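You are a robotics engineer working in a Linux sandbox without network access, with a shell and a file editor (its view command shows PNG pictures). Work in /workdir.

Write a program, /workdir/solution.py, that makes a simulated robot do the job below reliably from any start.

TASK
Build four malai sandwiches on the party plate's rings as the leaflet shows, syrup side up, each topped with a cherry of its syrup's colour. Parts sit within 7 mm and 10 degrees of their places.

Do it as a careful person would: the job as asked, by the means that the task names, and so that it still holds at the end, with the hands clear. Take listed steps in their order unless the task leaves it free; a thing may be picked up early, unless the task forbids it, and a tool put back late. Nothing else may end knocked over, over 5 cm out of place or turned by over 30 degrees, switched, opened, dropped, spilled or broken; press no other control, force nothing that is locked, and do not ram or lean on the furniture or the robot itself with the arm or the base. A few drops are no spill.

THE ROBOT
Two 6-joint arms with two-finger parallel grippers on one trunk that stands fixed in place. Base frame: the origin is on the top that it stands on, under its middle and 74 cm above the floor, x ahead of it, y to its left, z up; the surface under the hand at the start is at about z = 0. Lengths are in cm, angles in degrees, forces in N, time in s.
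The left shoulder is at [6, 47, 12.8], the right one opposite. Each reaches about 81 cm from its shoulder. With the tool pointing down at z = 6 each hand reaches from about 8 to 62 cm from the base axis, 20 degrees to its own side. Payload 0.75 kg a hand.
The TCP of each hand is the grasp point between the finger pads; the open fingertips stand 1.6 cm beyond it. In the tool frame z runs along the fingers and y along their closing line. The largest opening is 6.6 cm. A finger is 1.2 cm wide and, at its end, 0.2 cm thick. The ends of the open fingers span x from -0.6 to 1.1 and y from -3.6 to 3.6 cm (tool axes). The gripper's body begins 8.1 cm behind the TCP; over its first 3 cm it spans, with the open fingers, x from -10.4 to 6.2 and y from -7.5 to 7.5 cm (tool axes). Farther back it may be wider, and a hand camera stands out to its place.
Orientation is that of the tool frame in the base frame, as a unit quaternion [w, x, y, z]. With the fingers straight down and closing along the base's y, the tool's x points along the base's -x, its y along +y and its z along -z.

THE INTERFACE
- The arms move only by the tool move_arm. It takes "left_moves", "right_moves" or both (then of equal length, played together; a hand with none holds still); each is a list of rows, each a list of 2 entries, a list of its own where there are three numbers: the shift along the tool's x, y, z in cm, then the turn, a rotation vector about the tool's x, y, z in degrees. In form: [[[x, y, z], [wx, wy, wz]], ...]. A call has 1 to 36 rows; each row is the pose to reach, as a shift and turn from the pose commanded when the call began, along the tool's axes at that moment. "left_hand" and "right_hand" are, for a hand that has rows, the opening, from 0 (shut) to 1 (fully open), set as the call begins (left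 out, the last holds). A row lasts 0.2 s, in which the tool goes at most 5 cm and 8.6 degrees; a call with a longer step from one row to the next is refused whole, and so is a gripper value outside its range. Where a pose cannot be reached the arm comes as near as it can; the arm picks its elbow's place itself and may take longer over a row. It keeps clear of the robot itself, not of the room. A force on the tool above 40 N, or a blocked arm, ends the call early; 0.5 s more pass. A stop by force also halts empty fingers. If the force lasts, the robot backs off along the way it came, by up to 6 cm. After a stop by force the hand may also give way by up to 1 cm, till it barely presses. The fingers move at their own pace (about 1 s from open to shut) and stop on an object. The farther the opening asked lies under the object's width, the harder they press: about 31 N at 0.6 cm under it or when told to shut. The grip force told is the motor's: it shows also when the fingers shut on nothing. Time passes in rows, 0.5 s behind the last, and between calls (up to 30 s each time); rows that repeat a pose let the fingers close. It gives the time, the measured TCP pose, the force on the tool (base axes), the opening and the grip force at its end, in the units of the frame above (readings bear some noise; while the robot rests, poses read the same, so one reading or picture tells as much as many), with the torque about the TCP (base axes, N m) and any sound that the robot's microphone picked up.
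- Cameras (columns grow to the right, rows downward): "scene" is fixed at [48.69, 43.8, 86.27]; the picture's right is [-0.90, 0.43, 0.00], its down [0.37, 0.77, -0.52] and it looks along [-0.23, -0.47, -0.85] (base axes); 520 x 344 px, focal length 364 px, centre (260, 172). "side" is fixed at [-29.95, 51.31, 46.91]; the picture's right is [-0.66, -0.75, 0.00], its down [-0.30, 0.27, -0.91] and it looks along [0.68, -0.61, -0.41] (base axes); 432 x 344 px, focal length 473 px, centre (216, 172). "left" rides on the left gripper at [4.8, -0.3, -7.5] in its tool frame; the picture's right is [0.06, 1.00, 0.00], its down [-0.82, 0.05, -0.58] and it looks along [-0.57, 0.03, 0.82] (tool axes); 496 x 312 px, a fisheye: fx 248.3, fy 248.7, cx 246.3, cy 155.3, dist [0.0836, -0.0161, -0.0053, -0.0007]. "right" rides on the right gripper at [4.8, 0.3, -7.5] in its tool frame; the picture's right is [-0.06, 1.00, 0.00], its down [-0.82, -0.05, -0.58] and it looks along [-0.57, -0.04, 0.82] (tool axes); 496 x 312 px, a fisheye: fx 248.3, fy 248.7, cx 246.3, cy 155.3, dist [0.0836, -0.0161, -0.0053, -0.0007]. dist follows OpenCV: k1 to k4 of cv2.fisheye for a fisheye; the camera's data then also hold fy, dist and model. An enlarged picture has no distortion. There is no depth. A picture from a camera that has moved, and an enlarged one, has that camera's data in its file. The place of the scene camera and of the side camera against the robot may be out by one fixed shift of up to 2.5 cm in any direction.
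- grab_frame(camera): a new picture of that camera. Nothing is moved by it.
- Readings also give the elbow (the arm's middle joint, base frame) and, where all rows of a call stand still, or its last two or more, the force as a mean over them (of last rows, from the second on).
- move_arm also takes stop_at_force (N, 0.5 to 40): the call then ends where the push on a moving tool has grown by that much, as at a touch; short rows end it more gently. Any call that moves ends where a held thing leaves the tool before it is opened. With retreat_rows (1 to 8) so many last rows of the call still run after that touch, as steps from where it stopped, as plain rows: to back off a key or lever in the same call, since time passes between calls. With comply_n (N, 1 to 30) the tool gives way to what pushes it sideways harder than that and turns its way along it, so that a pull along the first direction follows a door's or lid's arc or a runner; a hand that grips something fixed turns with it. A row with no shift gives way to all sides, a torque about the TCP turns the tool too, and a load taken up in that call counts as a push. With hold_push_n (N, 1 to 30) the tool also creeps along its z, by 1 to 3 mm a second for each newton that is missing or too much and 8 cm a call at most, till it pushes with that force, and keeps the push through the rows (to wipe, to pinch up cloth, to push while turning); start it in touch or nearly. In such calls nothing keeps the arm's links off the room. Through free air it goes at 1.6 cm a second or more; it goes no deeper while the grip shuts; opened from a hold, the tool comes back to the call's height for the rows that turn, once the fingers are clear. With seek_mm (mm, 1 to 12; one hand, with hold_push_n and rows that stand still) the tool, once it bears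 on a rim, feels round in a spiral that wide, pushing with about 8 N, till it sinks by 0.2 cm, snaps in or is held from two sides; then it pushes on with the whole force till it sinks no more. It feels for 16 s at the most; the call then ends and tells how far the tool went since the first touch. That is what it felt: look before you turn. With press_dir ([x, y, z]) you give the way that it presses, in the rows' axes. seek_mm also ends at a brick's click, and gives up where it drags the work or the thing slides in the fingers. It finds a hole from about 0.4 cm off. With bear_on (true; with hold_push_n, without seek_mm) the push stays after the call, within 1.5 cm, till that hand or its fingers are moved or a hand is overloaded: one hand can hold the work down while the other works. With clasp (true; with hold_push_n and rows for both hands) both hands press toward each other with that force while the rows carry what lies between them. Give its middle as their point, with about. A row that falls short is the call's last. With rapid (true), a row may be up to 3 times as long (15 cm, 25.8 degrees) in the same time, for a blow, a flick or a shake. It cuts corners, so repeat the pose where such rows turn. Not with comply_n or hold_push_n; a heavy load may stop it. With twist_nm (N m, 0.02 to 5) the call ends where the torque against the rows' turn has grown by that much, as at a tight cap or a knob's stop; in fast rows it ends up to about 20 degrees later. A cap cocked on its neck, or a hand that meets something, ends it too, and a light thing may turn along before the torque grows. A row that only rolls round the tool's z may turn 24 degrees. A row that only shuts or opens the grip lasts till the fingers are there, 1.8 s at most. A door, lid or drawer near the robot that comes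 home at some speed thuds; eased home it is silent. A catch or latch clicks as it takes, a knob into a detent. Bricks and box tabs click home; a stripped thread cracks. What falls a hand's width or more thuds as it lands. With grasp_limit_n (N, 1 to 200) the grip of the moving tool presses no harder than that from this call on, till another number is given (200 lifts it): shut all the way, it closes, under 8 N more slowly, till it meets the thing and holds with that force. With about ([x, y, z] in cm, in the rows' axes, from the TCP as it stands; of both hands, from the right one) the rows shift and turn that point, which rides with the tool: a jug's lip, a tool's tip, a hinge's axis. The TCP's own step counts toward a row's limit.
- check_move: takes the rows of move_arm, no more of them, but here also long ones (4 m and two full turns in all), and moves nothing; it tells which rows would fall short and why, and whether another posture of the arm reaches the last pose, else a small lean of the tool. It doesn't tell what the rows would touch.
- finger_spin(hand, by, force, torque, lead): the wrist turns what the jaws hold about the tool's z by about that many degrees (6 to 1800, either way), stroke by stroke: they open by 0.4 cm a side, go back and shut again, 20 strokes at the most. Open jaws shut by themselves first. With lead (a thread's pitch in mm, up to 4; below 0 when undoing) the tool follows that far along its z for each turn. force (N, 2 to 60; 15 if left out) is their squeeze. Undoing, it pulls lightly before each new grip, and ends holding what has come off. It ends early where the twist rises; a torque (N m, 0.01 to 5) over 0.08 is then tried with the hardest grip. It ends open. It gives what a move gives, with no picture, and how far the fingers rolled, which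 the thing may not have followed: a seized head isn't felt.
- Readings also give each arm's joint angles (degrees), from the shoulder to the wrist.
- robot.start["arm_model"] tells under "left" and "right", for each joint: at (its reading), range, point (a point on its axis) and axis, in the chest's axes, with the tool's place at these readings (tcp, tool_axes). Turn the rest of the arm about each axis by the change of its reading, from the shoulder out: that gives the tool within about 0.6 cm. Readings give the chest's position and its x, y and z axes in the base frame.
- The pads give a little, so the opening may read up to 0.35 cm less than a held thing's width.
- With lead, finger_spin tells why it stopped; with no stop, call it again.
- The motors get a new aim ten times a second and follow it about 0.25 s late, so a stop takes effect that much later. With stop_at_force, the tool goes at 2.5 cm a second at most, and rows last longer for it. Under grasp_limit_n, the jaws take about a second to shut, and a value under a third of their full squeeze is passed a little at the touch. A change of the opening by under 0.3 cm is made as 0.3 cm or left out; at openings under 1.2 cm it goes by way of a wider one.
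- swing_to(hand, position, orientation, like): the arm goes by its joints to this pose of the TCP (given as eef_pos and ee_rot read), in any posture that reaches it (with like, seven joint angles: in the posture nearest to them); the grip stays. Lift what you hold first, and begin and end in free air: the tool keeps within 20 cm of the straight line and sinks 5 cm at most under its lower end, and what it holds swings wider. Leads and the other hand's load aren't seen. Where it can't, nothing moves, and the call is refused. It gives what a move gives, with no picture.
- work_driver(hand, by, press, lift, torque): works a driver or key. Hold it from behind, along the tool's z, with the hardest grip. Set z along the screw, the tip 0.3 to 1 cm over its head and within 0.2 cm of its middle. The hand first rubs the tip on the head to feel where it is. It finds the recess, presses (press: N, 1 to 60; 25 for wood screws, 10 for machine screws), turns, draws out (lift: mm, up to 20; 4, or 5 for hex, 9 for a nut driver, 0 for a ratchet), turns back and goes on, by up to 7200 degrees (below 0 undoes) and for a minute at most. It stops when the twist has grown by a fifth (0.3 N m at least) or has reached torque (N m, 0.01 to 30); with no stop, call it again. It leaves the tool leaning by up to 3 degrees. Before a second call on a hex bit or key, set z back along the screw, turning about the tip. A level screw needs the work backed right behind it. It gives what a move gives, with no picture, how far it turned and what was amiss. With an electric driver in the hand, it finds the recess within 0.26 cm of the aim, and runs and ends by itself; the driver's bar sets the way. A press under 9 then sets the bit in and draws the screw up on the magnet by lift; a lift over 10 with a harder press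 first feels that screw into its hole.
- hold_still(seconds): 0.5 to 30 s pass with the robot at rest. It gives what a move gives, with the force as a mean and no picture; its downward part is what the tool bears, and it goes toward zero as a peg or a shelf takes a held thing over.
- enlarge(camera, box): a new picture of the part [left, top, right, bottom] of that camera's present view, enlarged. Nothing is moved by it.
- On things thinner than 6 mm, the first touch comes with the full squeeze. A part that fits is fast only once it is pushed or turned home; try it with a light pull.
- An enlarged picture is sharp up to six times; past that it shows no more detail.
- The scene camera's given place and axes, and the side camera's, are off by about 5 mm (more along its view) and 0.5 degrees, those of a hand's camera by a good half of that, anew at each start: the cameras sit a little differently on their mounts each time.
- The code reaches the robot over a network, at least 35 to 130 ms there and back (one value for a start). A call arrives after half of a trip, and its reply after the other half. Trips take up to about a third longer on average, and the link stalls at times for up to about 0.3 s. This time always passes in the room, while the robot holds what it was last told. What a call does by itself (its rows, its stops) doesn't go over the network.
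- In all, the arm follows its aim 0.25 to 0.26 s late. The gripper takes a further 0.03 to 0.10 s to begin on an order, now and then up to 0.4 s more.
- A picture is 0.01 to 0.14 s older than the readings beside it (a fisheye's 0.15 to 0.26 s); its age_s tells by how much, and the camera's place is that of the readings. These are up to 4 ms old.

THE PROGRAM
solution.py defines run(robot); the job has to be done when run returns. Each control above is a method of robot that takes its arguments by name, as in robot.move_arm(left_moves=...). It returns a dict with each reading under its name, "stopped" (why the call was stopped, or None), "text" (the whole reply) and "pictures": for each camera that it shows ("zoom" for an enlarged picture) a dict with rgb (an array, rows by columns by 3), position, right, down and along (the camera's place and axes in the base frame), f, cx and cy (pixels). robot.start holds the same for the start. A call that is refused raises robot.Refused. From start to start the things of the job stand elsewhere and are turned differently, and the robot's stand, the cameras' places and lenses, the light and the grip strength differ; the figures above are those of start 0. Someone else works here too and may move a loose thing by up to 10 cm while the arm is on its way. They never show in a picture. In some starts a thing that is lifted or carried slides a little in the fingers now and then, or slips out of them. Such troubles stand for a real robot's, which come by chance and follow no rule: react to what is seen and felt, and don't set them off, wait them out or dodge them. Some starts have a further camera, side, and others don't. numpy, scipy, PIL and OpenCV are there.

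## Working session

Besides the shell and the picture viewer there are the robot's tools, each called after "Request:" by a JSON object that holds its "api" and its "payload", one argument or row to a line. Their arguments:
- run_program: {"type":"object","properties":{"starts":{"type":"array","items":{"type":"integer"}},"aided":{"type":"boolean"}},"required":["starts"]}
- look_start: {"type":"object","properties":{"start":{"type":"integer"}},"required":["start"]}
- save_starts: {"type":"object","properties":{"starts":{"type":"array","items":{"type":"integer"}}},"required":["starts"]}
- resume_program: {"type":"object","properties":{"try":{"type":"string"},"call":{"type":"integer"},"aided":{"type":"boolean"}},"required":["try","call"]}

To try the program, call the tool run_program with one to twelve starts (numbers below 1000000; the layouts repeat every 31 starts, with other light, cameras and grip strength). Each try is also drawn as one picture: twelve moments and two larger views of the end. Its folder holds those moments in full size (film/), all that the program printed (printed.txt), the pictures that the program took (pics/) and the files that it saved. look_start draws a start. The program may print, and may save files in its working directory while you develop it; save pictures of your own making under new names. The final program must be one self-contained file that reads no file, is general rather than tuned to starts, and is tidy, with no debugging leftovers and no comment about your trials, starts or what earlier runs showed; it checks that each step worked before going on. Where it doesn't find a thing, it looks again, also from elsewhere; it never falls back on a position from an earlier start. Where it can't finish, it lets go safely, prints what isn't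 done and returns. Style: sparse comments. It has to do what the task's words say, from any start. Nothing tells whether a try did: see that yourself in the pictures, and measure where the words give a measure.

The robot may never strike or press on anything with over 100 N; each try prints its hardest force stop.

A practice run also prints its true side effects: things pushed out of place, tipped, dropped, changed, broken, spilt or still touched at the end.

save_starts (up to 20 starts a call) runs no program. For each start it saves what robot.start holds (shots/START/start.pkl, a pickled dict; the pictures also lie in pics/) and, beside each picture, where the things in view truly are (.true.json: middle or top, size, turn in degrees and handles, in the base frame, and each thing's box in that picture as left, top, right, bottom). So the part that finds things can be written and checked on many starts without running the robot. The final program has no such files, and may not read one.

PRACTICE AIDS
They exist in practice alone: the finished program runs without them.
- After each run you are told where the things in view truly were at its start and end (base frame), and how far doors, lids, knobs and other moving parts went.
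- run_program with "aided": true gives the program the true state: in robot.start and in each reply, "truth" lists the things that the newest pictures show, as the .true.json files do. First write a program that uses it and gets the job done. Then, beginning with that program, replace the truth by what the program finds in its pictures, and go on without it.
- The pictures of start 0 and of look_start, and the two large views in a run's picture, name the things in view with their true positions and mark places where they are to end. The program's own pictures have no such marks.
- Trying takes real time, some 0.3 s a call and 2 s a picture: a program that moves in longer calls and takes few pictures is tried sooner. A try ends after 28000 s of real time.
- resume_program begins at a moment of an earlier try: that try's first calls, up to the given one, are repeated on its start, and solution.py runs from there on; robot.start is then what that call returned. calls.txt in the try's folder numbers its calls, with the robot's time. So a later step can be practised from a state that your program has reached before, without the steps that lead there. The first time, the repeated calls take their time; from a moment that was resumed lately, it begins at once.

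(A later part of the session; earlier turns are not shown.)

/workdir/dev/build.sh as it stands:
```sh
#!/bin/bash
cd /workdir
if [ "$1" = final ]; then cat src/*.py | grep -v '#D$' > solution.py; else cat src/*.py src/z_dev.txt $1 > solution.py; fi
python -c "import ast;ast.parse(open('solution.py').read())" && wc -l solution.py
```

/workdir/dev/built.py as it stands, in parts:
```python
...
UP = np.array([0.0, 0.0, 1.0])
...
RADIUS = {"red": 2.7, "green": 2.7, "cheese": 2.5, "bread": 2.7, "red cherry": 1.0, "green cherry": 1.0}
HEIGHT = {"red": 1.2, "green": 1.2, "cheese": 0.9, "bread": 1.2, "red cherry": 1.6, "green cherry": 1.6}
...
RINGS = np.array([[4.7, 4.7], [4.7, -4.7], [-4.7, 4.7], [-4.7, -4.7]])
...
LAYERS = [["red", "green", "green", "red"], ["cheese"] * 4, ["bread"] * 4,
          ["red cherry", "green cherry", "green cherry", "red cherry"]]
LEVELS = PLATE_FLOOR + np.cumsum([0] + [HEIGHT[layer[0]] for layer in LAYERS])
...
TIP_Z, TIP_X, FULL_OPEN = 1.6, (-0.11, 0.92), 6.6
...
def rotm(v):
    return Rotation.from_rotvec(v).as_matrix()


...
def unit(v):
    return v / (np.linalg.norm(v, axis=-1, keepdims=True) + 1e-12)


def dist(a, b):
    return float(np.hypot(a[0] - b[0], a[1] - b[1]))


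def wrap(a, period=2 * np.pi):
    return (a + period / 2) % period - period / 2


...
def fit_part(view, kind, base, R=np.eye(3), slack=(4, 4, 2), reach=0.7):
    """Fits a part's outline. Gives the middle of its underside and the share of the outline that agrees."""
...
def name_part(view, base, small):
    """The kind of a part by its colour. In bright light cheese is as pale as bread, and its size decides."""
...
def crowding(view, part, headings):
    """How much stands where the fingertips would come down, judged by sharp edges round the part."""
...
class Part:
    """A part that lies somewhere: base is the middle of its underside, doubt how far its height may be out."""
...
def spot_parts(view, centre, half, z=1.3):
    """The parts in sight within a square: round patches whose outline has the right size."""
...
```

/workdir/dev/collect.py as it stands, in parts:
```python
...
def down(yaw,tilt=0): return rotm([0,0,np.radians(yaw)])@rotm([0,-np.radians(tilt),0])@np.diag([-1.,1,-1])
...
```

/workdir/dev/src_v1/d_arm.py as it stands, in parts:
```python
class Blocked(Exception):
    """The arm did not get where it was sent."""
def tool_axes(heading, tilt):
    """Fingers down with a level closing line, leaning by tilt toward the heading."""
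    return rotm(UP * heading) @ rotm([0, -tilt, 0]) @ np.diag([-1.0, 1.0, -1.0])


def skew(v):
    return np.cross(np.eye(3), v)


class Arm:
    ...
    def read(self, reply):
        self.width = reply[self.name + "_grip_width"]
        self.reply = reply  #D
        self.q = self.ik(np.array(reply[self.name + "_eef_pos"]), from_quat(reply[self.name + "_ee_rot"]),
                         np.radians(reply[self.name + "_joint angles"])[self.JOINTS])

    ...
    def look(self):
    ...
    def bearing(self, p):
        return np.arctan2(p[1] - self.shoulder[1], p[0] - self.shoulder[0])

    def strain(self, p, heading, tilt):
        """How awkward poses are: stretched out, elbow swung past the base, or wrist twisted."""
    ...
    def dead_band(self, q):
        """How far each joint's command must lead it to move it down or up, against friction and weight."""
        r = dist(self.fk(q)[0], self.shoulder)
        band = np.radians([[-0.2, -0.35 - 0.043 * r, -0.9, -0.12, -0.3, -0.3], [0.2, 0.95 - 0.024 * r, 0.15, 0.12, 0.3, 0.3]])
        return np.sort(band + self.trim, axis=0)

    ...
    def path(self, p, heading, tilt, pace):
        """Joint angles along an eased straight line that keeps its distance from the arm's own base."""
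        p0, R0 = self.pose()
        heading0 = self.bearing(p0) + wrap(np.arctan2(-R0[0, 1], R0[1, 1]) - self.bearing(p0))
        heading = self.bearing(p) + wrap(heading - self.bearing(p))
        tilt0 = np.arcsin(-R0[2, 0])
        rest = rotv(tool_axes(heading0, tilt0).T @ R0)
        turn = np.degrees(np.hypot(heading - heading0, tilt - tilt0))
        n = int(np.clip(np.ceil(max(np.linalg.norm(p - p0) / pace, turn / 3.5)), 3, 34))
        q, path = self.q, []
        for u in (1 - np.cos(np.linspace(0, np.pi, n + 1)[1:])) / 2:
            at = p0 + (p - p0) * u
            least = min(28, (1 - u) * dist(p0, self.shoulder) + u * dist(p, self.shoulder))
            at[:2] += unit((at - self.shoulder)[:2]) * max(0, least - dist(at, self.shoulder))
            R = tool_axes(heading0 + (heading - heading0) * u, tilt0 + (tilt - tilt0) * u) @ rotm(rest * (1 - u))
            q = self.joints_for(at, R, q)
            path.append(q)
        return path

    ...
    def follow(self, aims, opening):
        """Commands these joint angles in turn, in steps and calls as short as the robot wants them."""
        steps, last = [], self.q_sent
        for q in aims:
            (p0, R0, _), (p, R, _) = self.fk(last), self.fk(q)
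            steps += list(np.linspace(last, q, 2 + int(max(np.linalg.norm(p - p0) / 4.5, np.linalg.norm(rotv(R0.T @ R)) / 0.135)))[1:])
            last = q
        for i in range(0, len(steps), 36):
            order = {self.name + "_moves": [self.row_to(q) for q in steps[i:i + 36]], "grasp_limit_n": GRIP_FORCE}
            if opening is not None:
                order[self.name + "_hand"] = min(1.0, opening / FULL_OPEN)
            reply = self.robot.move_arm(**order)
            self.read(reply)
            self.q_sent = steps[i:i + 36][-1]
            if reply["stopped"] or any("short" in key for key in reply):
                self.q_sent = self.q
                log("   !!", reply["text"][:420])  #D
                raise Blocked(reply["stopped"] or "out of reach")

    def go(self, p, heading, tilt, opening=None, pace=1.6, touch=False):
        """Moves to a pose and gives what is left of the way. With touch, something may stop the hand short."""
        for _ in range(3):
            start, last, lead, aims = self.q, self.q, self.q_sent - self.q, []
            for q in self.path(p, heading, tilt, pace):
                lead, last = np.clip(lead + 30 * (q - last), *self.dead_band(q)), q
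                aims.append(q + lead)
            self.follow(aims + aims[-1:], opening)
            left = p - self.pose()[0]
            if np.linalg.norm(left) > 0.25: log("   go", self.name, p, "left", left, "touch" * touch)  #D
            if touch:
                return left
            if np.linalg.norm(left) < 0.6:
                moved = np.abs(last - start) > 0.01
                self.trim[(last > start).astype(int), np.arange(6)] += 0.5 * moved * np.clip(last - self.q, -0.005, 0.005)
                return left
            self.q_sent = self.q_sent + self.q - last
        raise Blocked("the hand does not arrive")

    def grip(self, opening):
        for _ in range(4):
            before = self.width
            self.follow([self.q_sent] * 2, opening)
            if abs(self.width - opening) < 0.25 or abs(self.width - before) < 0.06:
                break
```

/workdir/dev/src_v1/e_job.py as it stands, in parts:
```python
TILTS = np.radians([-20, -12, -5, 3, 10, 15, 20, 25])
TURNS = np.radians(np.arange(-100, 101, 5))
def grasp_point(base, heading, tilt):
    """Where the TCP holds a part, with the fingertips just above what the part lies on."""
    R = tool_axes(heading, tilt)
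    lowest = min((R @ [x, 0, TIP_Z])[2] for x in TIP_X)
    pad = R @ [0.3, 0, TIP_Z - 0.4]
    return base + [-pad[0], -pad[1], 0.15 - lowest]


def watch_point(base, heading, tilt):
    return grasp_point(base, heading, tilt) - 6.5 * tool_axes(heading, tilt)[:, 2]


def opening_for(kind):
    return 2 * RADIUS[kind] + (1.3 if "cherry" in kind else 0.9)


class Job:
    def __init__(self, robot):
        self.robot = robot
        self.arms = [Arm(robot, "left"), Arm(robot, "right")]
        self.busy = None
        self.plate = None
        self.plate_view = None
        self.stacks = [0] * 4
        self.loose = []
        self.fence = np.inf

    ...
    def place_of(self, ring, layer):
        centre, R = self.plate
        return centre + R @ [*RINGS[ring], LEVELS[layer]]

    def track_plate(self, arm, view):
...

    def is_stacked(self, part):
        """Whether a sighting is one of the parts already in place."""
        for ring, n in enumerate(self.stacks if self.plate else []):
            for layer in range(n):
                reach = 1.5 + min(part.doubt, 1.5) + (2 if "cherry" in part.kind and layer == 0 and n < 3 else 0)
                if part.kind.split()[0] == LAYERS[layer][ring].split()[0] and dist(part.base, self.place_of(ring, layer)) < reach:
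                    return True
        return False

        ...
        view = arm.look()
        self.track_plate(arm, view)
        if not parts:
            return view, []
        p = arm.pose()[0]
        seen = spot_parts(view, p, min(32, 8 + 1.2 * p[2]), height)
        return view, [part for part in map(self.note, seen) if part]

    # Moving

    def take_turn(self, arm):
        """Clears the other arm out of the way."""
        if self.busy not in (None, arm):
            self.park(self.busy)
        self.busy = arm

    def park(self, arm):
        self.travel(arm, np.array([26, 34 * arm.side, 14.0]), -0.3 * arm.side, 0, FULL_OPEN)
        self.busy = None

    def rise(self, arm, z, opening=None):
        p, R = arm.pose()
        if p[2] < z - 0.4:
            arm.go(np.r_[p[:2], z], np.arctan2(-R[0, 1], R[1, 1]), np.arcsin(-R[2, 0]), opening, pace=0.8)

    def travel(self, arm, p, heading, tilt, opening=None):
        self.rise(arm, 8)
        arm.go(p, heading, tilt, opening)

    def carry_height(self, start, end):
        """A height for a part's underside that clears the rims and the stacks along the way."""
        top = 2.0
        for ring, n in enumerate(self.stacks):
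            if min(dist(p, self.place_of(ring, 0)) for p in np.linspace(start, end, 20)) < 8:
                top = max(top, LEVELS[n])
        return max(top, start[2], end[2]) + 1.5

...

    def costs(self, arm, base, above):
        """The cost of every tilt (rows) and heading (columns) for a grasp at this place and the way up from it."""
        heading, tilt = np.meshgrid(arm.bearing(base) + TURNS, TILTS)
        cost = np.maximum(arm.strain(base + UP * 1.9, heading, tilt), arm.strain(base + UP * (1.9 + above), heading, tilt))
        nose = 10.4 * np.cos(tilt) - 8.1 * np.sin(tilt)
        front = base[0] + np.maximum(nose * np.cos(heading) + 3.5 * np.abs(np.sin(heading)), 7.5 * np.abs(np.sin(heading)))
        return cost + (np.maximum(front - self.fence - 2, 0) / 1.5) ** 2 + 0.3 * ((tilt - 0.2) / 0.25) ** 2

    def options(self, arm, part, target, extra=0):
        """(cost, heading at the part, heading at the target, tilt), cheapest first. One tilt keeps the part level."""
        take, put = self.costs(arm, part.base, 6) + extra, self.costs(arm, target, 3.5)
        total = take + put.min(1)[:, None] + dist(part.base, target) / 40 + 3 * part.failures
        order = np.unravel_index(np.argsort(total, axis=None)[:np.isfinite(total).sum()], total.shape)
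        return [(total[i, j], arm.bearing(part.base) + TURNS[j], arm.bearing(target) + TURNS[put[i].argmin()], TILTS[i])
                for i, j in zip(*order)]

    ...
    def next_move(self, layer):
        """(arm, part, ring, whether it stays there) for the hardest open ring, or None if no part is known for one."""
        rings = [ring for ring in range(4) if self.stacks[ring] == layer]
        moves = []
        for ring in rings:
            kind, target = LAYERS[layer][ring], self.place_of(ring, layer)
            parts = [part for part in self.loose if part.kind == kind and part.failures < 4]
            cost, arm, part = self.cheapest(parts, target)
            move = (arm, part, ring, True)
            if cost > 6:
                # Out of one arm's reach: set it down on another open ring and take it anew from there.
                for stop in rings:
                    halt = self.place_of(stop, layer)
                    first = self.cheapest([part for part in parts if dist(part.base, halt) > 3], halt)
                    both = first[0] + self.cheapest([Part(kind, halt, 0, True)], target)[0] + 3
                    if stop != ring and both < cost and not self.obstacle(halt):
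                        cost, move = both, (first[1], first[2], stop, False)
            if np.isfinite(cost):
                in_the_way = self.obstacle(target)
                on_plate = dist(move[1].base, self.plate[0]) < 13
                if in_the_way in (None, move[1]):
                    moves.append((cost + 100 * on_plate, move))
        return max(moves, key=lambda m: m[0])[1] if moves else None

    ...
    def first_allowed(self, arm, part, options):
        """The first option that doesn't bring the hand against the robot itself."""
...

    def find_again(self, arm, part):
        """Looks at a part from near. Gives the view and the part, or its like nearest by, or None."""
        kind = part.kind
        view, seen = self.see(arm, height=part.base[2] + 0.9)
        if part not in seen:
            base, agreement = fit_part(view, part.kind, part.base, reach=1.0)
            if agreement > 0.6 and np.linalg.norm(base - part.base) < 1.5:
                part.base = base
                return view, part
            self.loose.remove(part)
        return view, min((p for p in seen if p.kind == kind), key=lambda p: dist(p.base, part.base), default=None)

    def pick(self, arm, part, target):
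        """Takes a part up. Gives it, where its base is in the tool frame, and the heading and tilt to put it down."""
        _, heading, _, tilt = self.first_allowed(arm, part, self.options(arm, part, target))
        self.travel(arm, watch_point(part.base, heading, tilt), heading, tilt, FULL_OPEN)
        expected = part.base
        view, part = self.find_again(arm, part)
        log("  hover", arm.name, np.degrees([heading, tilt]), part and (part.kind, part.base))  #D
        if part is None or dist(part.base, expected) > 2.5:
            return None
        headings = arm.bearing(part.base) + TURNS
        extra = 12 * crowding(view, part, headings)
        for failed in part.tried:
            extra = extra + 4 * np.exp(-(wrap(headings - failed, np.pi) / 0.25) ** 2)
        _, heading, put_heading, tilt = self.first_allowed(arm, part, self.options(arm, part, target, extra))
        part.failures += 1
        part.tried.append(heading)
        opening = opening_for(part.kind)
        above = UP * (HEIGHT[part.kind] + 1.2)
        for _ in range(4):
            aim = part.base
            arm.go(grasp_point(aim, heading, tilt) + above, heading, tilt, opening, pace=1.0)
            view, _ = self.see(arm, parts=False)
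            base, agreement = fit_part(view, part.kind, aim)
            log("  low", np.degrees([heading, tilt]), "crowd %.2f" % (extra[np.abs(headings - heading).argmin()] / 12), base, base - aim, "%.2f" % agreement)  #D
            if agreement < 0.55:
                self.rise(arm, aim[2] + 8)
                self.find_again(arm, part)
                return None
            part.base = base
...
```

```bash
cd /workdir && python - <<'EOF'
s=open('src/d_arm.py').read()
a=s.index("    def go(self");b=s.index("    def grip(self")
s=s[:a]+'''    def go(self, p, heading, tilt, opening=None, pace=1.6, touch=False):
        """Moves to a pose and gives what is left of the way. With touch, something may stop the hand short."""
        for _ in range(3):
            start, last, lead, aims = self.q, self.q, self.q_sent - self.q, []
            for q in self.path(p, heading, tilt, pace):
                lead, last = np.clip(lead + 30 * (q - last), *self.dead_band(q)), q
                aims.append(q + lead)
            self.follow(aims + aims[-1:], opening)
            left = p - self.pose()[0]
            MOVES.append((self.name, start, last, lead, self.dead_band(last), self.trim.copy(), self.q, touch, self.width, np.array(aims), left))  #D
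            if np.linalg.norm(left) > 0.4: log("   go", self.name, p, "left", left, "touch" * touch)  #D
            if touch:
                return left
            driven = (np.abs(lead - self.dead_band(last)) < 0.001) & (np.abs(last - start) > 0.005)
            self.trim = np.clip(self.trim + 0.5 * driven * np.clip(last - self.q, -0.005, 0.005), -0.012, 0.012)
            if np.linalg.norm(left) < 0.7:
                return left
        raise Blocked("the hand does not arrive")

'''+s[b:]
s=s.replace('''            reply = self.robot.move_arm(**order)
''','''            try:
                reply = self.robot.move_arm(**order)
            except self.robot.Refused as refusal:
                raise Blocked(str(refusal)) from refusal
''')
s=s.replace('''        self.reply = reply  #D
''','')
open('src/d_arm.py','w').write(s)

s=open('src/e_job.py').read()
a=s.index("    def is_stacked(self");b=s.index("    # Moving")
s=s[:a]+'''    def is_stacked(self, seen):
        """Whether a sighting is one of the parts already in place."""
        for ring, n in enumerate(self.stacks):
            for layer in range(n):
                place = self.place_of(ring, layer)
                if seen.doubt > 0.5 and dist(seen.base, place) < 3 + seen.doubt:
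                    return True
                if seen.kind == LAYERS[layer][ring] and dist(seen.base, place) < 1.5 and seen.base[2] < place[2] + 0.4 + seen.doubt:
                    return True
        return False

    def note(self, seen):
        """Enters a sighting in the list of loose parts and gives the entry."""
        if self.is_stacked(seen) or seen.base[0] > self.fence:
            return None
        for part in self.loose:
            alike = part.kind == seen.kind or {part.kind, seen.kind} == {"cheese", "bread"}
            if alike and dist(part.base, seen.base) < 2.4:
                if seen.doubt < max(1.2 * part.doubt, 0.5):
                    part.kind, part.base, part.doubt = seen.kind, seen.base, seen.doubt
                return part
        self.loose.append(seen)
        return seen

    def see(self, arm, *heights):
        """Takes a picture and follows the plate. Gives the view and the loose parts seen about these heights."""
        view = arm.look()
        self.track_plate(arm, view)
        p = arm.pose()[0]
        seen = [part for z in heights for part in spot_parts(view, p, min(32, 8 + 1.2 * p[2]), z + 0.9)]
        return view, [part for part in map(self.note, seen) if part]

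    def look_at(self, arm, point, away, *heights):
        """Looks at a point from that far beyond the fingers, in the easiest pose."""
        heading = arm.bearing(point)
        poses = [(point - tool_axes(heading, tilt) @ [-3.5, 0, away], heading, tilt) for tilt in TILTS]
        pose = min(poses, key=lambda pose: self.awkwardness(arm, *pose) + (pose[2] / 0.3) ** 2)
        if self.awkwardness(arm, *pose) > 12:
            return None, []
        self.take_turn(arm)
        self.travel(arm, *pose, FULL_OPEN)
        return self.see(arm, *heights)

'''+s[b:]
s=s.replace("        self.rise(arm, 8)\n        arm.go(p, heading, tilt, opening)","        self.rise(arm, 6.5 + 0.8 * max(self.stacks))\n        arm.go(p, heading, tilt, opening)")
a=s.index("    def costs(self");b=s.index("    def options(self")
s=s[:a]+'''    def awkwardness(self, arm, p, heading, tilt):
        """The arm's strain in a pose, and how far the gripper's body reaches toward the leaflet."""
        nose = 10.4 * np.cos(tilt) - 8.1 * np.sin(tilt)
        front = p[0] + np.maximum(nose * np.cos(heading) + 3.5 * np.abs(np.sin(heading)), 7.5 * np.abs(np.sin(heading)))
        return arm.strain(p, heading, tilt) + (np.maximum(front - self.fence - 2, 0) / 1.5) ** 2

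    def costs(self, arm, base, above):
        """The cost of every tilt (rows) and heading (columns) for a grasp at this place and the way up from it."""
        heading, tilt = np.meshgrid(arm.bearing(base) + TURNS, TILTS)
        cost = np.maximum(*(self.awkwardness(arm, base + UP * (1.9 + z), heading, tilt) for z in (0, above)))
        return cost + 0.3 * ((tilt - 0.2) / 0.25) ** 2

    def stack_cost(self, part, headings):
        """How near the flaring fingers would come to the sandwiches beside a part."""
        cost, across = 0 * headings, np.c_[-np.sin(headings), np.cos(headings)]
        for ring, n in enumerate(self.stacks):
            rise = LEVELS[min(n, 3)] - part.base[2]
            to_stack = (self.place_of(ring, 0) - part.base)[:2]
            if n and rise > 0.3:
                span = opening_for(part.kind) / 2 + 0.2 + 0.8 * rise
                nearest = np.clip(across @ to_stack, -span, span)[:, None] * across
                cost += 10 * np.maximum(3.9 - np.linalg.norm(to_stack - nearest, axis=1), 0) ** 2
        return cost

'''+s[b:]
s=s.replace("Part(kind, halt, 0, True)","Part(kind, halt)")
s=s.replace('''            parts = [part for part in self.loose if part.kind == kind and part.failures < 4]
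''','''            parts = [part for part in self.loose if part.kind == kind and part.failures < 5]
            parts = [part for part in parts if dist(part.base, self.plate[0]) < 12] or parts
''')
s=s.replace("dist(move[1].base, self.plate[0]) < 13","dist(move[1].base, self.plate[0]) < 12")
s=s.replace("moves.append((cost + 100 * on_plate, move))","moves.append((200 - dist(move[1].base, target) if on_plate else cost, move))")
a=s.index("    def find_again(self")
s=s[:a]+'''    def find_again(self, arm, part):
        """Looks at a part from near. Gives the view and the part, or its like nearest by, or None."""
        kind = part.kind
        view, seen = self.see(arm, part.base[2])
        if part not in seen:
            base, agreement = fit_part(view, kind, part.base, reach=1.0)
            same = agreement > 0.5 and np.linalg.norm(base - part.base) < 1.5 and name_part(view, base, "cherry" in kind) == kind
            if same and not self.is_stacked(Part(kind, base)):
                part.base = base
                return view, part
            self.loose.remove(part)
        return view, min((p for p in seen if p.kind == kind), key=lambda p: dist(p.base, part.base), default=None)

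    def pick(self, arm, part, target):
        """Takes a part up. Gives it, where its base is in the tool frame, and the heading and tilt to put it down."""
        part.failures += 1
        _, heading, _, tilt = self.first_allowed(arm, part, self.options(arm, part, target))
        self.travel(arm, watch_point(part.base, heading, tilt), heading, tilt, FULL_OPEN)
        expected = part.base
        view, part = self.find_again(arm, part)
        log("  hover", arm.name, np.degrees([heading, tilt]), part and (part.kind, part.base))  #D
        if part is None or dist(part.base, expected) > 2.5:
            return None
        headings = arm.bearing(part.base) + TURNS
        extra = 12 * crowding(view, part, headings) + self.stack_cost(part, headings)
        for failed in part.tried:
            extra += 4 * np.exp(-(wrap(headings - failed, np.pi) / 0.25) ** 2)
        _, heading, put_heading, tilt = self.first_allowed(arm, part, self.options(arm, part, target, extra))
        opening = opening_for(part.kind)
        for _ in range(4):
            aim = part.base
            arm.go(grasp_point(aim, heading, tilt) + UP * (HEIGHT[part.kind] + 1.2), heading, tilt, opening, pace=1.0)
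            view, _ = self.see(arm)
            base, agreement = fit_part(view, part.kind, aim)
            log("  low", np.degrees([heading, tilt]), "crowd %.2f" % (extra[np.abs(headings - heading).argmin()] / 12), base, base - aim, "%.2f" % agreement, truth_error(part.kind, base))  #D
            if agreement < 0.5:
                return None
            part.base = base
            if dist(grasp_point(base, heading, tilt), arm.pose()[0]) < 0.35:
                break
        part.tried.append(heading)
        left = arm.go(grasp_point(base, heading, tilt), heading, tilt, pace=0.6, touch=True)
        if left[2] < -0.35:
            return None
        arm.grip(0)
        p, R = arm.pose()
        log("  grip", left, arm.width, LAST[0][arm.name + "_grip_force"])  #D
        if not holds(arm, part.kind):
            arm.grip(opening)
            return None
        return part, ((base - p) @ R) * [1, 0, 1], put_heading, tilt

    def put(self, arm, part, hold, heading, tilt, ring, layer):
        """Carries the held part to a ring, measures both there and sets it down."""
        R = tool_axes(heading, tilt)
        height = self.carry_height(part.base, self.place_of(ring, layer))
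        self.rise(arm, height - (R @ hold)[2])
        for _ in range(4):
            target = self.place_of(ring, layer)
            arm.go(np.r_[target[:2], height] - R @ hold, heading, tilt)
            view, _ = self.see(arm)
            p, axes = arm.pose()
            if not holds(arm, part.kind):
                raise Blocked("the part left the fingers")
            squeeze = max(0, 1 - (arm.width + 0.1) / (2 * RADIUS[part.kind])) * ("cherry" not in part.kind)
            shape = np.eye(3) - squeeze * np.outer(axes[:, 1], axes[:, 1])
            base, agreement = fit_part(view, part.kind, p + axes @ hold, shape, slack=(0.5, 0.5, 0.2), reach=0.6)
            log("  carry", np.degrees([heading]), "slid", (base - p) @ axes - hold, "%.2f" % agreement, "plate", self.plate_view is view, self.place_of(ring, layer) - target, truth_error(part.kind, base, self.plate))  #D
            if agreement > 0.4:
                hold = (base - p) @ axes
            if self.plate_view is view and dist(self.place_of(ring, layer), p + axes @ hold) < 0.5:
                break
            height = max(height - 1, target[2] + 1.8) if self.plate_view is view else height + 1.5
        left = arm.go(self.place_of(ring, layer) - R @ hold - UP * 0.05, heading, tilt, pace=0.5, touch=True)
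        log("  down", left, arm.width)  #D
        arm.grip(opening_for(part.kind))
        self.rise(arm, arm.pose()[0][2] + 3)

    def inspect(self, arm, ring, layer, tolerance):
        """Whether the part of this layer lies in its place. If not, it's looked for and listed as loose."""
        kind = LAYERS[layer][ring]
        view, _ = self.look_at(arm, (self.place_of(ring, layer) + self.plate[0] + UP * LEVELS[layer]) / 2, 11)
        if view is None:
            return False
        place = self.place_of(ring, layer)
        base, agreement = fit_part(view, kind, place, self.plate[1], slack=(2, 2, 0.03))
        log("  check", kind, ring, base - place, "%.2f" % agreement, self.plate_view is view, truth_error(kind, base, self.plate, place))  #D
        return agreement > 0.5 and np.linalg.norm(base - place) < tolerance and name_part(view, base, "cherry" in kind) == kind

    def transfer(self, arm, part, ring, layer, stays):
        """Brings one part to a ring. Whatever goes wrong, the list of loose parts is brought up to date."""
        self.take_turn(arm)
        try:
            if held := self.pick(arm, part, self.place_of(ring, layer)):
                part = held[0]
                self.loose.remove(part)
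                self.put(arm, *held, ring, layer)
                if stays and self.inspect(arm, ring, layer, 0.35 if self.tries[layer, ring] < 2 else 0.55):
                    self.stacks[ring] += 1
                    return
                self.tries[layer, ring] += stays
                spot = self.place_of(ring, layer)
            else:
                spot = part.base
        except Blocked as e:
            log("blocked", e)  #D
            self.let_go(arm, part.kind)
            spot = arm.pose()[0] * [1, 1, 0]
        self.look_around(arm, spot)

    def look_around(self, arm, spot):
        """Lists anew what lies round a spot, on the sandwiches too."""
        heights = [0.4, LEVELS[min(max(self.stacks), 3)]][:1 + (dist(spot, self.plate[0]) < 15 and max(self.stacks) > 0)]
        _, seen = self.look_at(arm, spot, 10, *heights)
        log("  around", spot, [(p.kind, p.base) for p in seen])  #D

    def let_go(self, arm, kind):
        """Opens the fingers; a part still in them is first lowered onto what lies below."""
        arm.grip(0) if arm.width < opening_for(kind) - 0.4 else None
        p, R = arm.pose()
        if holds(arm, kind):
            below = [LEVELS[n] for ring, n in enumerate(self.stacks) if dist(p, self.place_of(ring, 0)) < 5]
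            heading, tilt = attitude(R)
            arm.go(grasp_point(np.r_[p[:2], max(below + [0.5])], heading, tilt), heading, tilt, pace=0.5, touch=True)
        arm.grip(opening_for(kind))

    # The whole job

    def survey(self, arm):
        self.take_turn(arm)
        for x, y, z, heading, tilt in ((34, 38, 20, 0, 0), (24, 38, 20, 0, -5), (18, 32, 18, -90, -15), (24, 22, 22, 0, -5), (34, 22, 20, 0, 0)):
            self.travel(arm, np.array([x, y * arm.side, z], float), np.radians(heading * arm.side), np.radians(tilt), FULL_OPEN)
            self.see(arm, 0.4)

    def calibrate(self, arm):
        self.take_turn(arm)
        centre = self.plate[0] * [1, 1, 0]
        toward = unit((centre - arm.shoulder) * [1, 1, 0])
        for back, z, turn, tilt in ((9, 12, 0.6, 0.25), (10, 14, 0, 0), (8, 10, -0.5, 0.25)):
            self.travel(arm, centre - toward * back + UP * z, arm.bearing(centre) + turn * arm.side, tilt)
            self.see(arm, 0.4)
        log("calibrated", arm.name, np.degrees(arm.state[:6]), arm.state[6:], arm.cam_shifts[-1], len(arm.cam_shifts))  #D

    def search(self, layer):
        """Looks over the whole table, from nearer and nearer, until there is a part to move."""
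        for away, step in ((18, 14), (11, 10)):
            spots = [np.array([x, y, 0.0]) for x in np.arange(14, self.fence, step) for y in np.arange(-50, 46, step)]
            for arm in sorted(self.arms, key=lambda arm: arm is not self.busy):
                mine = [spot for spot in spots if (spot[1] - self.plate[0][1]) * arm.side > -step / 2]
                while mine:
                    mine.sort(key=lambda spot: dist(spot, arm.pose()[0]))
                    self.look_at(arm, mine.pop(0), away, 0.4)
                    if move := self.next_move(layer):
                        return move
        return None

    def review(self):
        """Looks at the top of every sandwich again, and takes back what isn't in its place."""
        for ring in range(4):
            layer, arm = self.stacks[ring] - 1, self.busy
            if not self.inspect(arm, ring, layer, 0.55):
                self.stacks[ring] -= 1
                self.look_around(arm, self.place_of(ring, layer))

    def run(self):
        for arm in self.arms:
            self.see(arm)
            self.park(arm)
        for arm in self.arms[::-1]:
            self.survey(arm)
            self.calibrate(arm)
        self.fence = max([part.base[0] + 5 for part in self.loose if "cherry" not in part.kind] + [self.plate[0][0] + 14])
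        self.loose = [part for part in self.loose if part.base[0] < self.fence]
        log("parts", [(p.kind, *p.base.round(1).tolist()) for p in self.loose], "plate", self.plate[0])  #D
        for _ in range(60):
            layer = min(self.stacks)
            if layer == len(LAYERS):
                break
            move = self.next_move(layer) or self.search(layer)
            if move is None:
                log("no move")  #D
                break
            arm, part, ring, stays = move
            log("MOVE", arm.name, part.kind, part.base, "to", ring, stays)  #D
            self.transfer(arm, part, ring, layer, stays)
            if min(self.stacks) > layer:
                self.review()
        self.park(self.busy)
        log("END", self.stacks)  #D


def run(robot):
    Job(robot).run()
'''
s=s.replace('''class Job:
''','''def holds(arm, kind):
    return -0.9 < arm.width - 2 * RADIUS[kind] < 0.4


class Job:
''')
s=s.replace("        self.loose = []\n","        self.tries = np.zeros((len(LAYERS), 4), int)\n        self.loose = []\n")
s=s.replace("arm.go(np.r_[p[:2], z], np.arctan2(-R[0, 1], R[1, 1]), np.arcsin(-R[2, 0]), opening, pace=0.8)","arm.go(np.r_[p[:2], z], *attitude(R), pace=0.8)").replace("def rise(self, arm, z, opening=None)","def rise(self, arm, z)")
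open('src/e_job.py','w').write(s)

s=open('src/d_arm.py').read()
s=s.replace('''def skew(v):''','''def attitude(R):
    """The heading and tilt of a tool's axes."""
    return np.arctan2(-R[0, 1], R[1, 1]), np.arcsin(-R[2, 0])


def skew(v):''')
s=s.replace('''        heading0 = self.bearing(p0) + wrap(np.arctan2(-R0[0, 1], R0[1, 1]) - self.bearing(p0))
''','''        heading0, tilt0 = attitude(R0)
        heading0 = self.bearing(p0) + wrap(heading0 - self.bearing(p0))
''').replace("        tilt0 = np.arcsin(-R0[2, 0])\n","")
open('src/d_arm.py','w').write(s)
EOF
cat > src/z_dev.txt <<'EOF'


import pickle, traceback
np.set_printoptions(precision=2, suppress=True, linewidth=200)
LOG, KEPT, MOVES, LAST, TRUTH, FORCES = [], [], [], [None], [None], [0]
AB = {'red syrup round': 'red', 'green syrup round': 'green', 'malai cheese disc': 'cheese', 'small white bread round': 'bread', 'red candied cherry': 'red cherry', 'green candied cherry': 'green cherry', 'party plate': 'plate'}
def log(*a):
    LOG.append('[%d] ' % len(KEPT) + ' '.join(str(x) for x in a))
def keep(arm, view):
    KEPT.append((arm.name, arm.width, arm.pose(), view, TRUTH[0]))
def truth_error(kind, base, plate=None, place=None):
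    if not TRUTH[0]: return ''
    T = [(AB.get(t['name']), np.array(t['centre']), t) for t in TRUTH[0]]
    c = min((c for k, c, _ in T if k == kind), key=lambda c: np.linalg.norm(c - base), default=None)
    if c is None or dist(c, base) > 3: return 'T?'
    c = c - UP * HEIGHT[kind] / 2
    P = [(c0, t) for k, c0, t in T if k == 'plate']
    if plate is None or not P: return 'Tabs %s' % (base - c)
    c = c - P[0][0] * [1, 1, 0]
    out = 'Trel %s' % (base - plate[0] - c)
    if place is not None:
        rings = np.c_[RINGS, [0] * 4] @ rotm(UP * np.radians(P[0][1]['yaw'])).T
        out += ' TRUE off %s plate %s %s' % (min((c - r for r in rings), key=lambda d: dist(d, [0, 0])), P[0][0][:2], P[0][1]['yaw'])
    return out
class Proxy:
    def __init__(s, r): s.r, s.start, s.Refused = r, r.start, r.Refused
    def __getattr__(s, n):
        def f(**k):
            reply = getattr(s.r, n)(**k)
            if n == 'grab_frame': TRUTH[0] = reply.get('truth')
            if n == 'move_arm':
                LAST[0] = reply
                for a in ('left', 'right'):
                    if a + '_moves' in k: FORCES.append(reply[a + '_grip_force'])
                if 'sound' in reply['text'].lower() or 'heard' in reply['text'].lower(): log('   SOUND', [l for l in reply['text'].split('\n') if 'sound' in l.lower() or 'heard' in l.lower()])
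            return reply
        return f
_run = run
def run(robot):
    try:
        _run(Proxy(robot))
    except Exception:
        log(traceback.format_exc()); print(traceback.format_exc()[-400:])
    open('log.txt', 'w').write('\n'.join(LOG) + '\n')
    pickle.dump([dict(arm=n, width=w, pose=p, pos=v.pos, R=v.R, f=v.f, c=v.c, k=v.k, truth=t, jpg=cv2.imencode('.png', v.rgb.astype(np.uint8))[1]) for n, w, p, v, t in KEPT], open('views.pkl', 'wb'))
    pickle.dump(MOVES, open('moves.pkl', 'wb'))
    print('views', len(KEPT), 'moves', sum('MOVE' in l for l in LOG), 'blocked', sum('blocked' in l for l in LOG), 'grip', max(FORCES), LOG[-1][:60], 't', LAST[0] and LAST[0]['clock'])
EOF
dev/build.sh
```

```text
1033 solution.py
```

Request:
{"api": "run_program", "payload": {
  "starts": [0,31],
  "aided": true
}}

```text
start 0: the program ran to its end; ended at 595 s after 389 calls; force stops 0; side effects: none; picture: runs/009_start0/film.png
truly, at the start (base frame, cm): party plate middle [31.4, -8.2, 0.9], turned -3.0 degrees; red syrup round middle [25.7, 28.8, 1.0], turned -90.0 degrees; malai cheese disc middle [24.3, -35.9, 0.9], turned -101.0 degrees; small white bread round middle [42.7, 28.8, 1.0], turned -90.0 degrees; red candied cherry middle [29.2, 13.2, 1.2], turned -90.0 degrees; green syrup round middle [34.2, 28.8, 1.0], turned -90.0 degrees; malai cheese disc middle [34.2, -42.8, 0.9], turned -90.0 degrees; small white bread round middle [42.7, 20.2, 1.0], turned -90.0 degrees; green candied cherry middle [38.2, 13.2, 1.2], turned -90.0 degrees; red syrup round middle [34.2, 20.2, 1.0], turned -90.0 degrees; malai cheese disc middle [34.2, -34.2, 0.9], turned -90.0 degrees; small white bread round middle [42.7, -42.8, 1.0], turned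 -90.0 degrees; red candied cherry middle [38.2, -27.2, 1.2], turned -90.0 degrees; green syrup round middle [25.7, 20.2, 1.0], turned -90.0 degrees; malai cheese disc middle [14.2, -30.5, 0.5], turned -55.0 degrees; small white bread round middle [42.7, -34.2, 1.0], turned -90.0 degrees
truly, at the end (base frame, cm): party plate middle [31.4, -8.2, 0.9], turned -3.0 degrees; red syrup round middle [36.6, -3.8, 1.1], turned -107.0 degrees; malai cheese disc middle [36.4, -3.7, 2.1], turned -105.0 degrees; small white bread round middle [42.7, 28.8, 1.0], turned -90.0 degrees; red candied cherry middle [29.2, 13.2, 1.2], turned -90.0 degrees; green syrup round middle [27.0, -3.3, 1.1], turned -124.0 degrees; malai cheese disc middle [26.5, -12.8, 2.1], turned -39.0 degrees; small white bread round middle [42.7, 20.2, 1.0], turned -90.0 degrees; green candied cherry middle [38.2, 13.2, 1.2], turned -90.0 degrees; red syrup round middle [26.6, -12.4, 1.1], turned -150.0 degrees; malai cheese disc middle [27.2, -3.6, 2.1], turned -49.0 degrees; small white bread round middle [42.7, -42.8, 1.0], turned -90.0 degrees; red candied cherry middle [38.2, -27.2, 1.2], turned -90.0 degrees; green syrup round middle [35.8, -12.9, 1.1], turned -136.0 degrees; malai cheese disc middle [35.8, -13.2, 2.1], turned -62.0 degrees; small white bread round middle [42.7, -34.2, 1.0], turned -90.0 degrees
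~~^^^^^^^^^^^^^^^^^^^^^^^^^^^^^
  File "solution.py", line 683, in look_at
    self.travel(arm, *pose, FULL_OPEN)
    ~~~~~~~~~~~^^^^^^^^^^^^^^^^^^^^^^^
  File "solution.py", line 705, in travel
    arm.go(p, heading, tilt, opening)
    ~~~~~~^^^^^^^^^^^^^^^^^^^^^^^^^^^
  File "solution.py", line 575, in go
    raise Blocked("the hand does not arrive")
<run_path>.Blocked: the hand does not arrive

views 143 moves 15 blocked 0 grip 11.8 [143] Traceback (most recent call last):
  File "solution.py t 594.5

start 31: the program ran to its end; ended at 679 s after 462 calls; force stops 0; side effects: none; picture: runs/009_start31/film.png
truly, at the start (base frame, cm): party plate middle [31.4, -8.2, 0.9], turned -3.0 degrees; red syrup round middle [25.7, 28.8, 1.0], turned -90.0 degrees; malai cheese disc middle [24.3, -35.9, 0.9], turned -101.0 degrees; small white bread round middle [42.7, 28.8, 1.0], turned -90.0 degrees; red candied cherry middle [29.2, 13.2, 1.2], turned -90.0 degrees; green syrup round middle [34.2, 28.8, 1.0], turned -90.0 degrees; malai cheese disc middle [34.2, -42.8, 0.9], turned -90.0 degrees; small white bread round middle [42.7, 20.2, 1.0], turned -90.0 degrees; green candied cherry middle [38.2, 13.2, 1.2], turned -90.0 degrees; red syrup round middle [34.2, 20.2, 1.0], turned -90.0 degrees; malai cheese disc middle [34.2, -34.2, 0.9], turned -90.0 degrees; small white bread round middle [42.7, -42.8, 1.0], turned -90.0 degrees; red candied cherry middle [38.2, -27.2, 1.2], turned -90.0 degrees; green syrup round middle [25.7, 20.2, 1.0], turned -90.0 degrees; malai cheese disc middle [14.2, -30.5, 0.5], turned -55.0 degrees; small white bread round middle [42.7, -34.2, 1.0], turned -90.0 degrees
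truly, at the end (base frame, cm): party plate middle [31.4, -8.2, 0.9], turned -3.0 degrees; red syrup round middle [36.2, -3.7, 1.1], turned -102.0 degrees; malai cheese disc middle [36.3, -3.7, 2.1], turned -76.0 degrees; small white bread round middle [36.3, -3.7, 3.1], turned -93.0 degrees; red candied cherry middle [36.4, -3.7, 4.5], turned -104.0 degrees; green syrup round middle [27.0, -3.0, 1.1], turned -115.0 degrees; malai cheese disc middle [26.5, -12.8, 2.1], turned -40.0 degrees; small white bread round middle [27.1, -3.3, 3.1], turned -101.0 degrees; green candied cherry middle [27.0, -3.1, 4.5], turned -115.0 degrees; red syrup round middle [26.5, -12.6, 1.1], turned -144.0 degrees; malai cheese disc middle [27.0, -3.4, 2.1], turned -49.0 degrees; small white bread round middle [35.6, -13.1, 3.1], turned -27.0 degrees; red candied cherry middle [26.6, -12.7, 4.5], turned -61.0 degrees; green syrup round middle [35.8, -13.2, 1.1], turned -130.0 degrees; malai cheese disc middle [35.8, -13.3, 2.1], turned -66.0 degrees; small white bread round middle [26.5, -12.9, 3.1], turned -87.0 degrees
views 149 moves 20 blocked 0 grip 9.8 [149] END [4, 4, 4, 4] t 679.1
```

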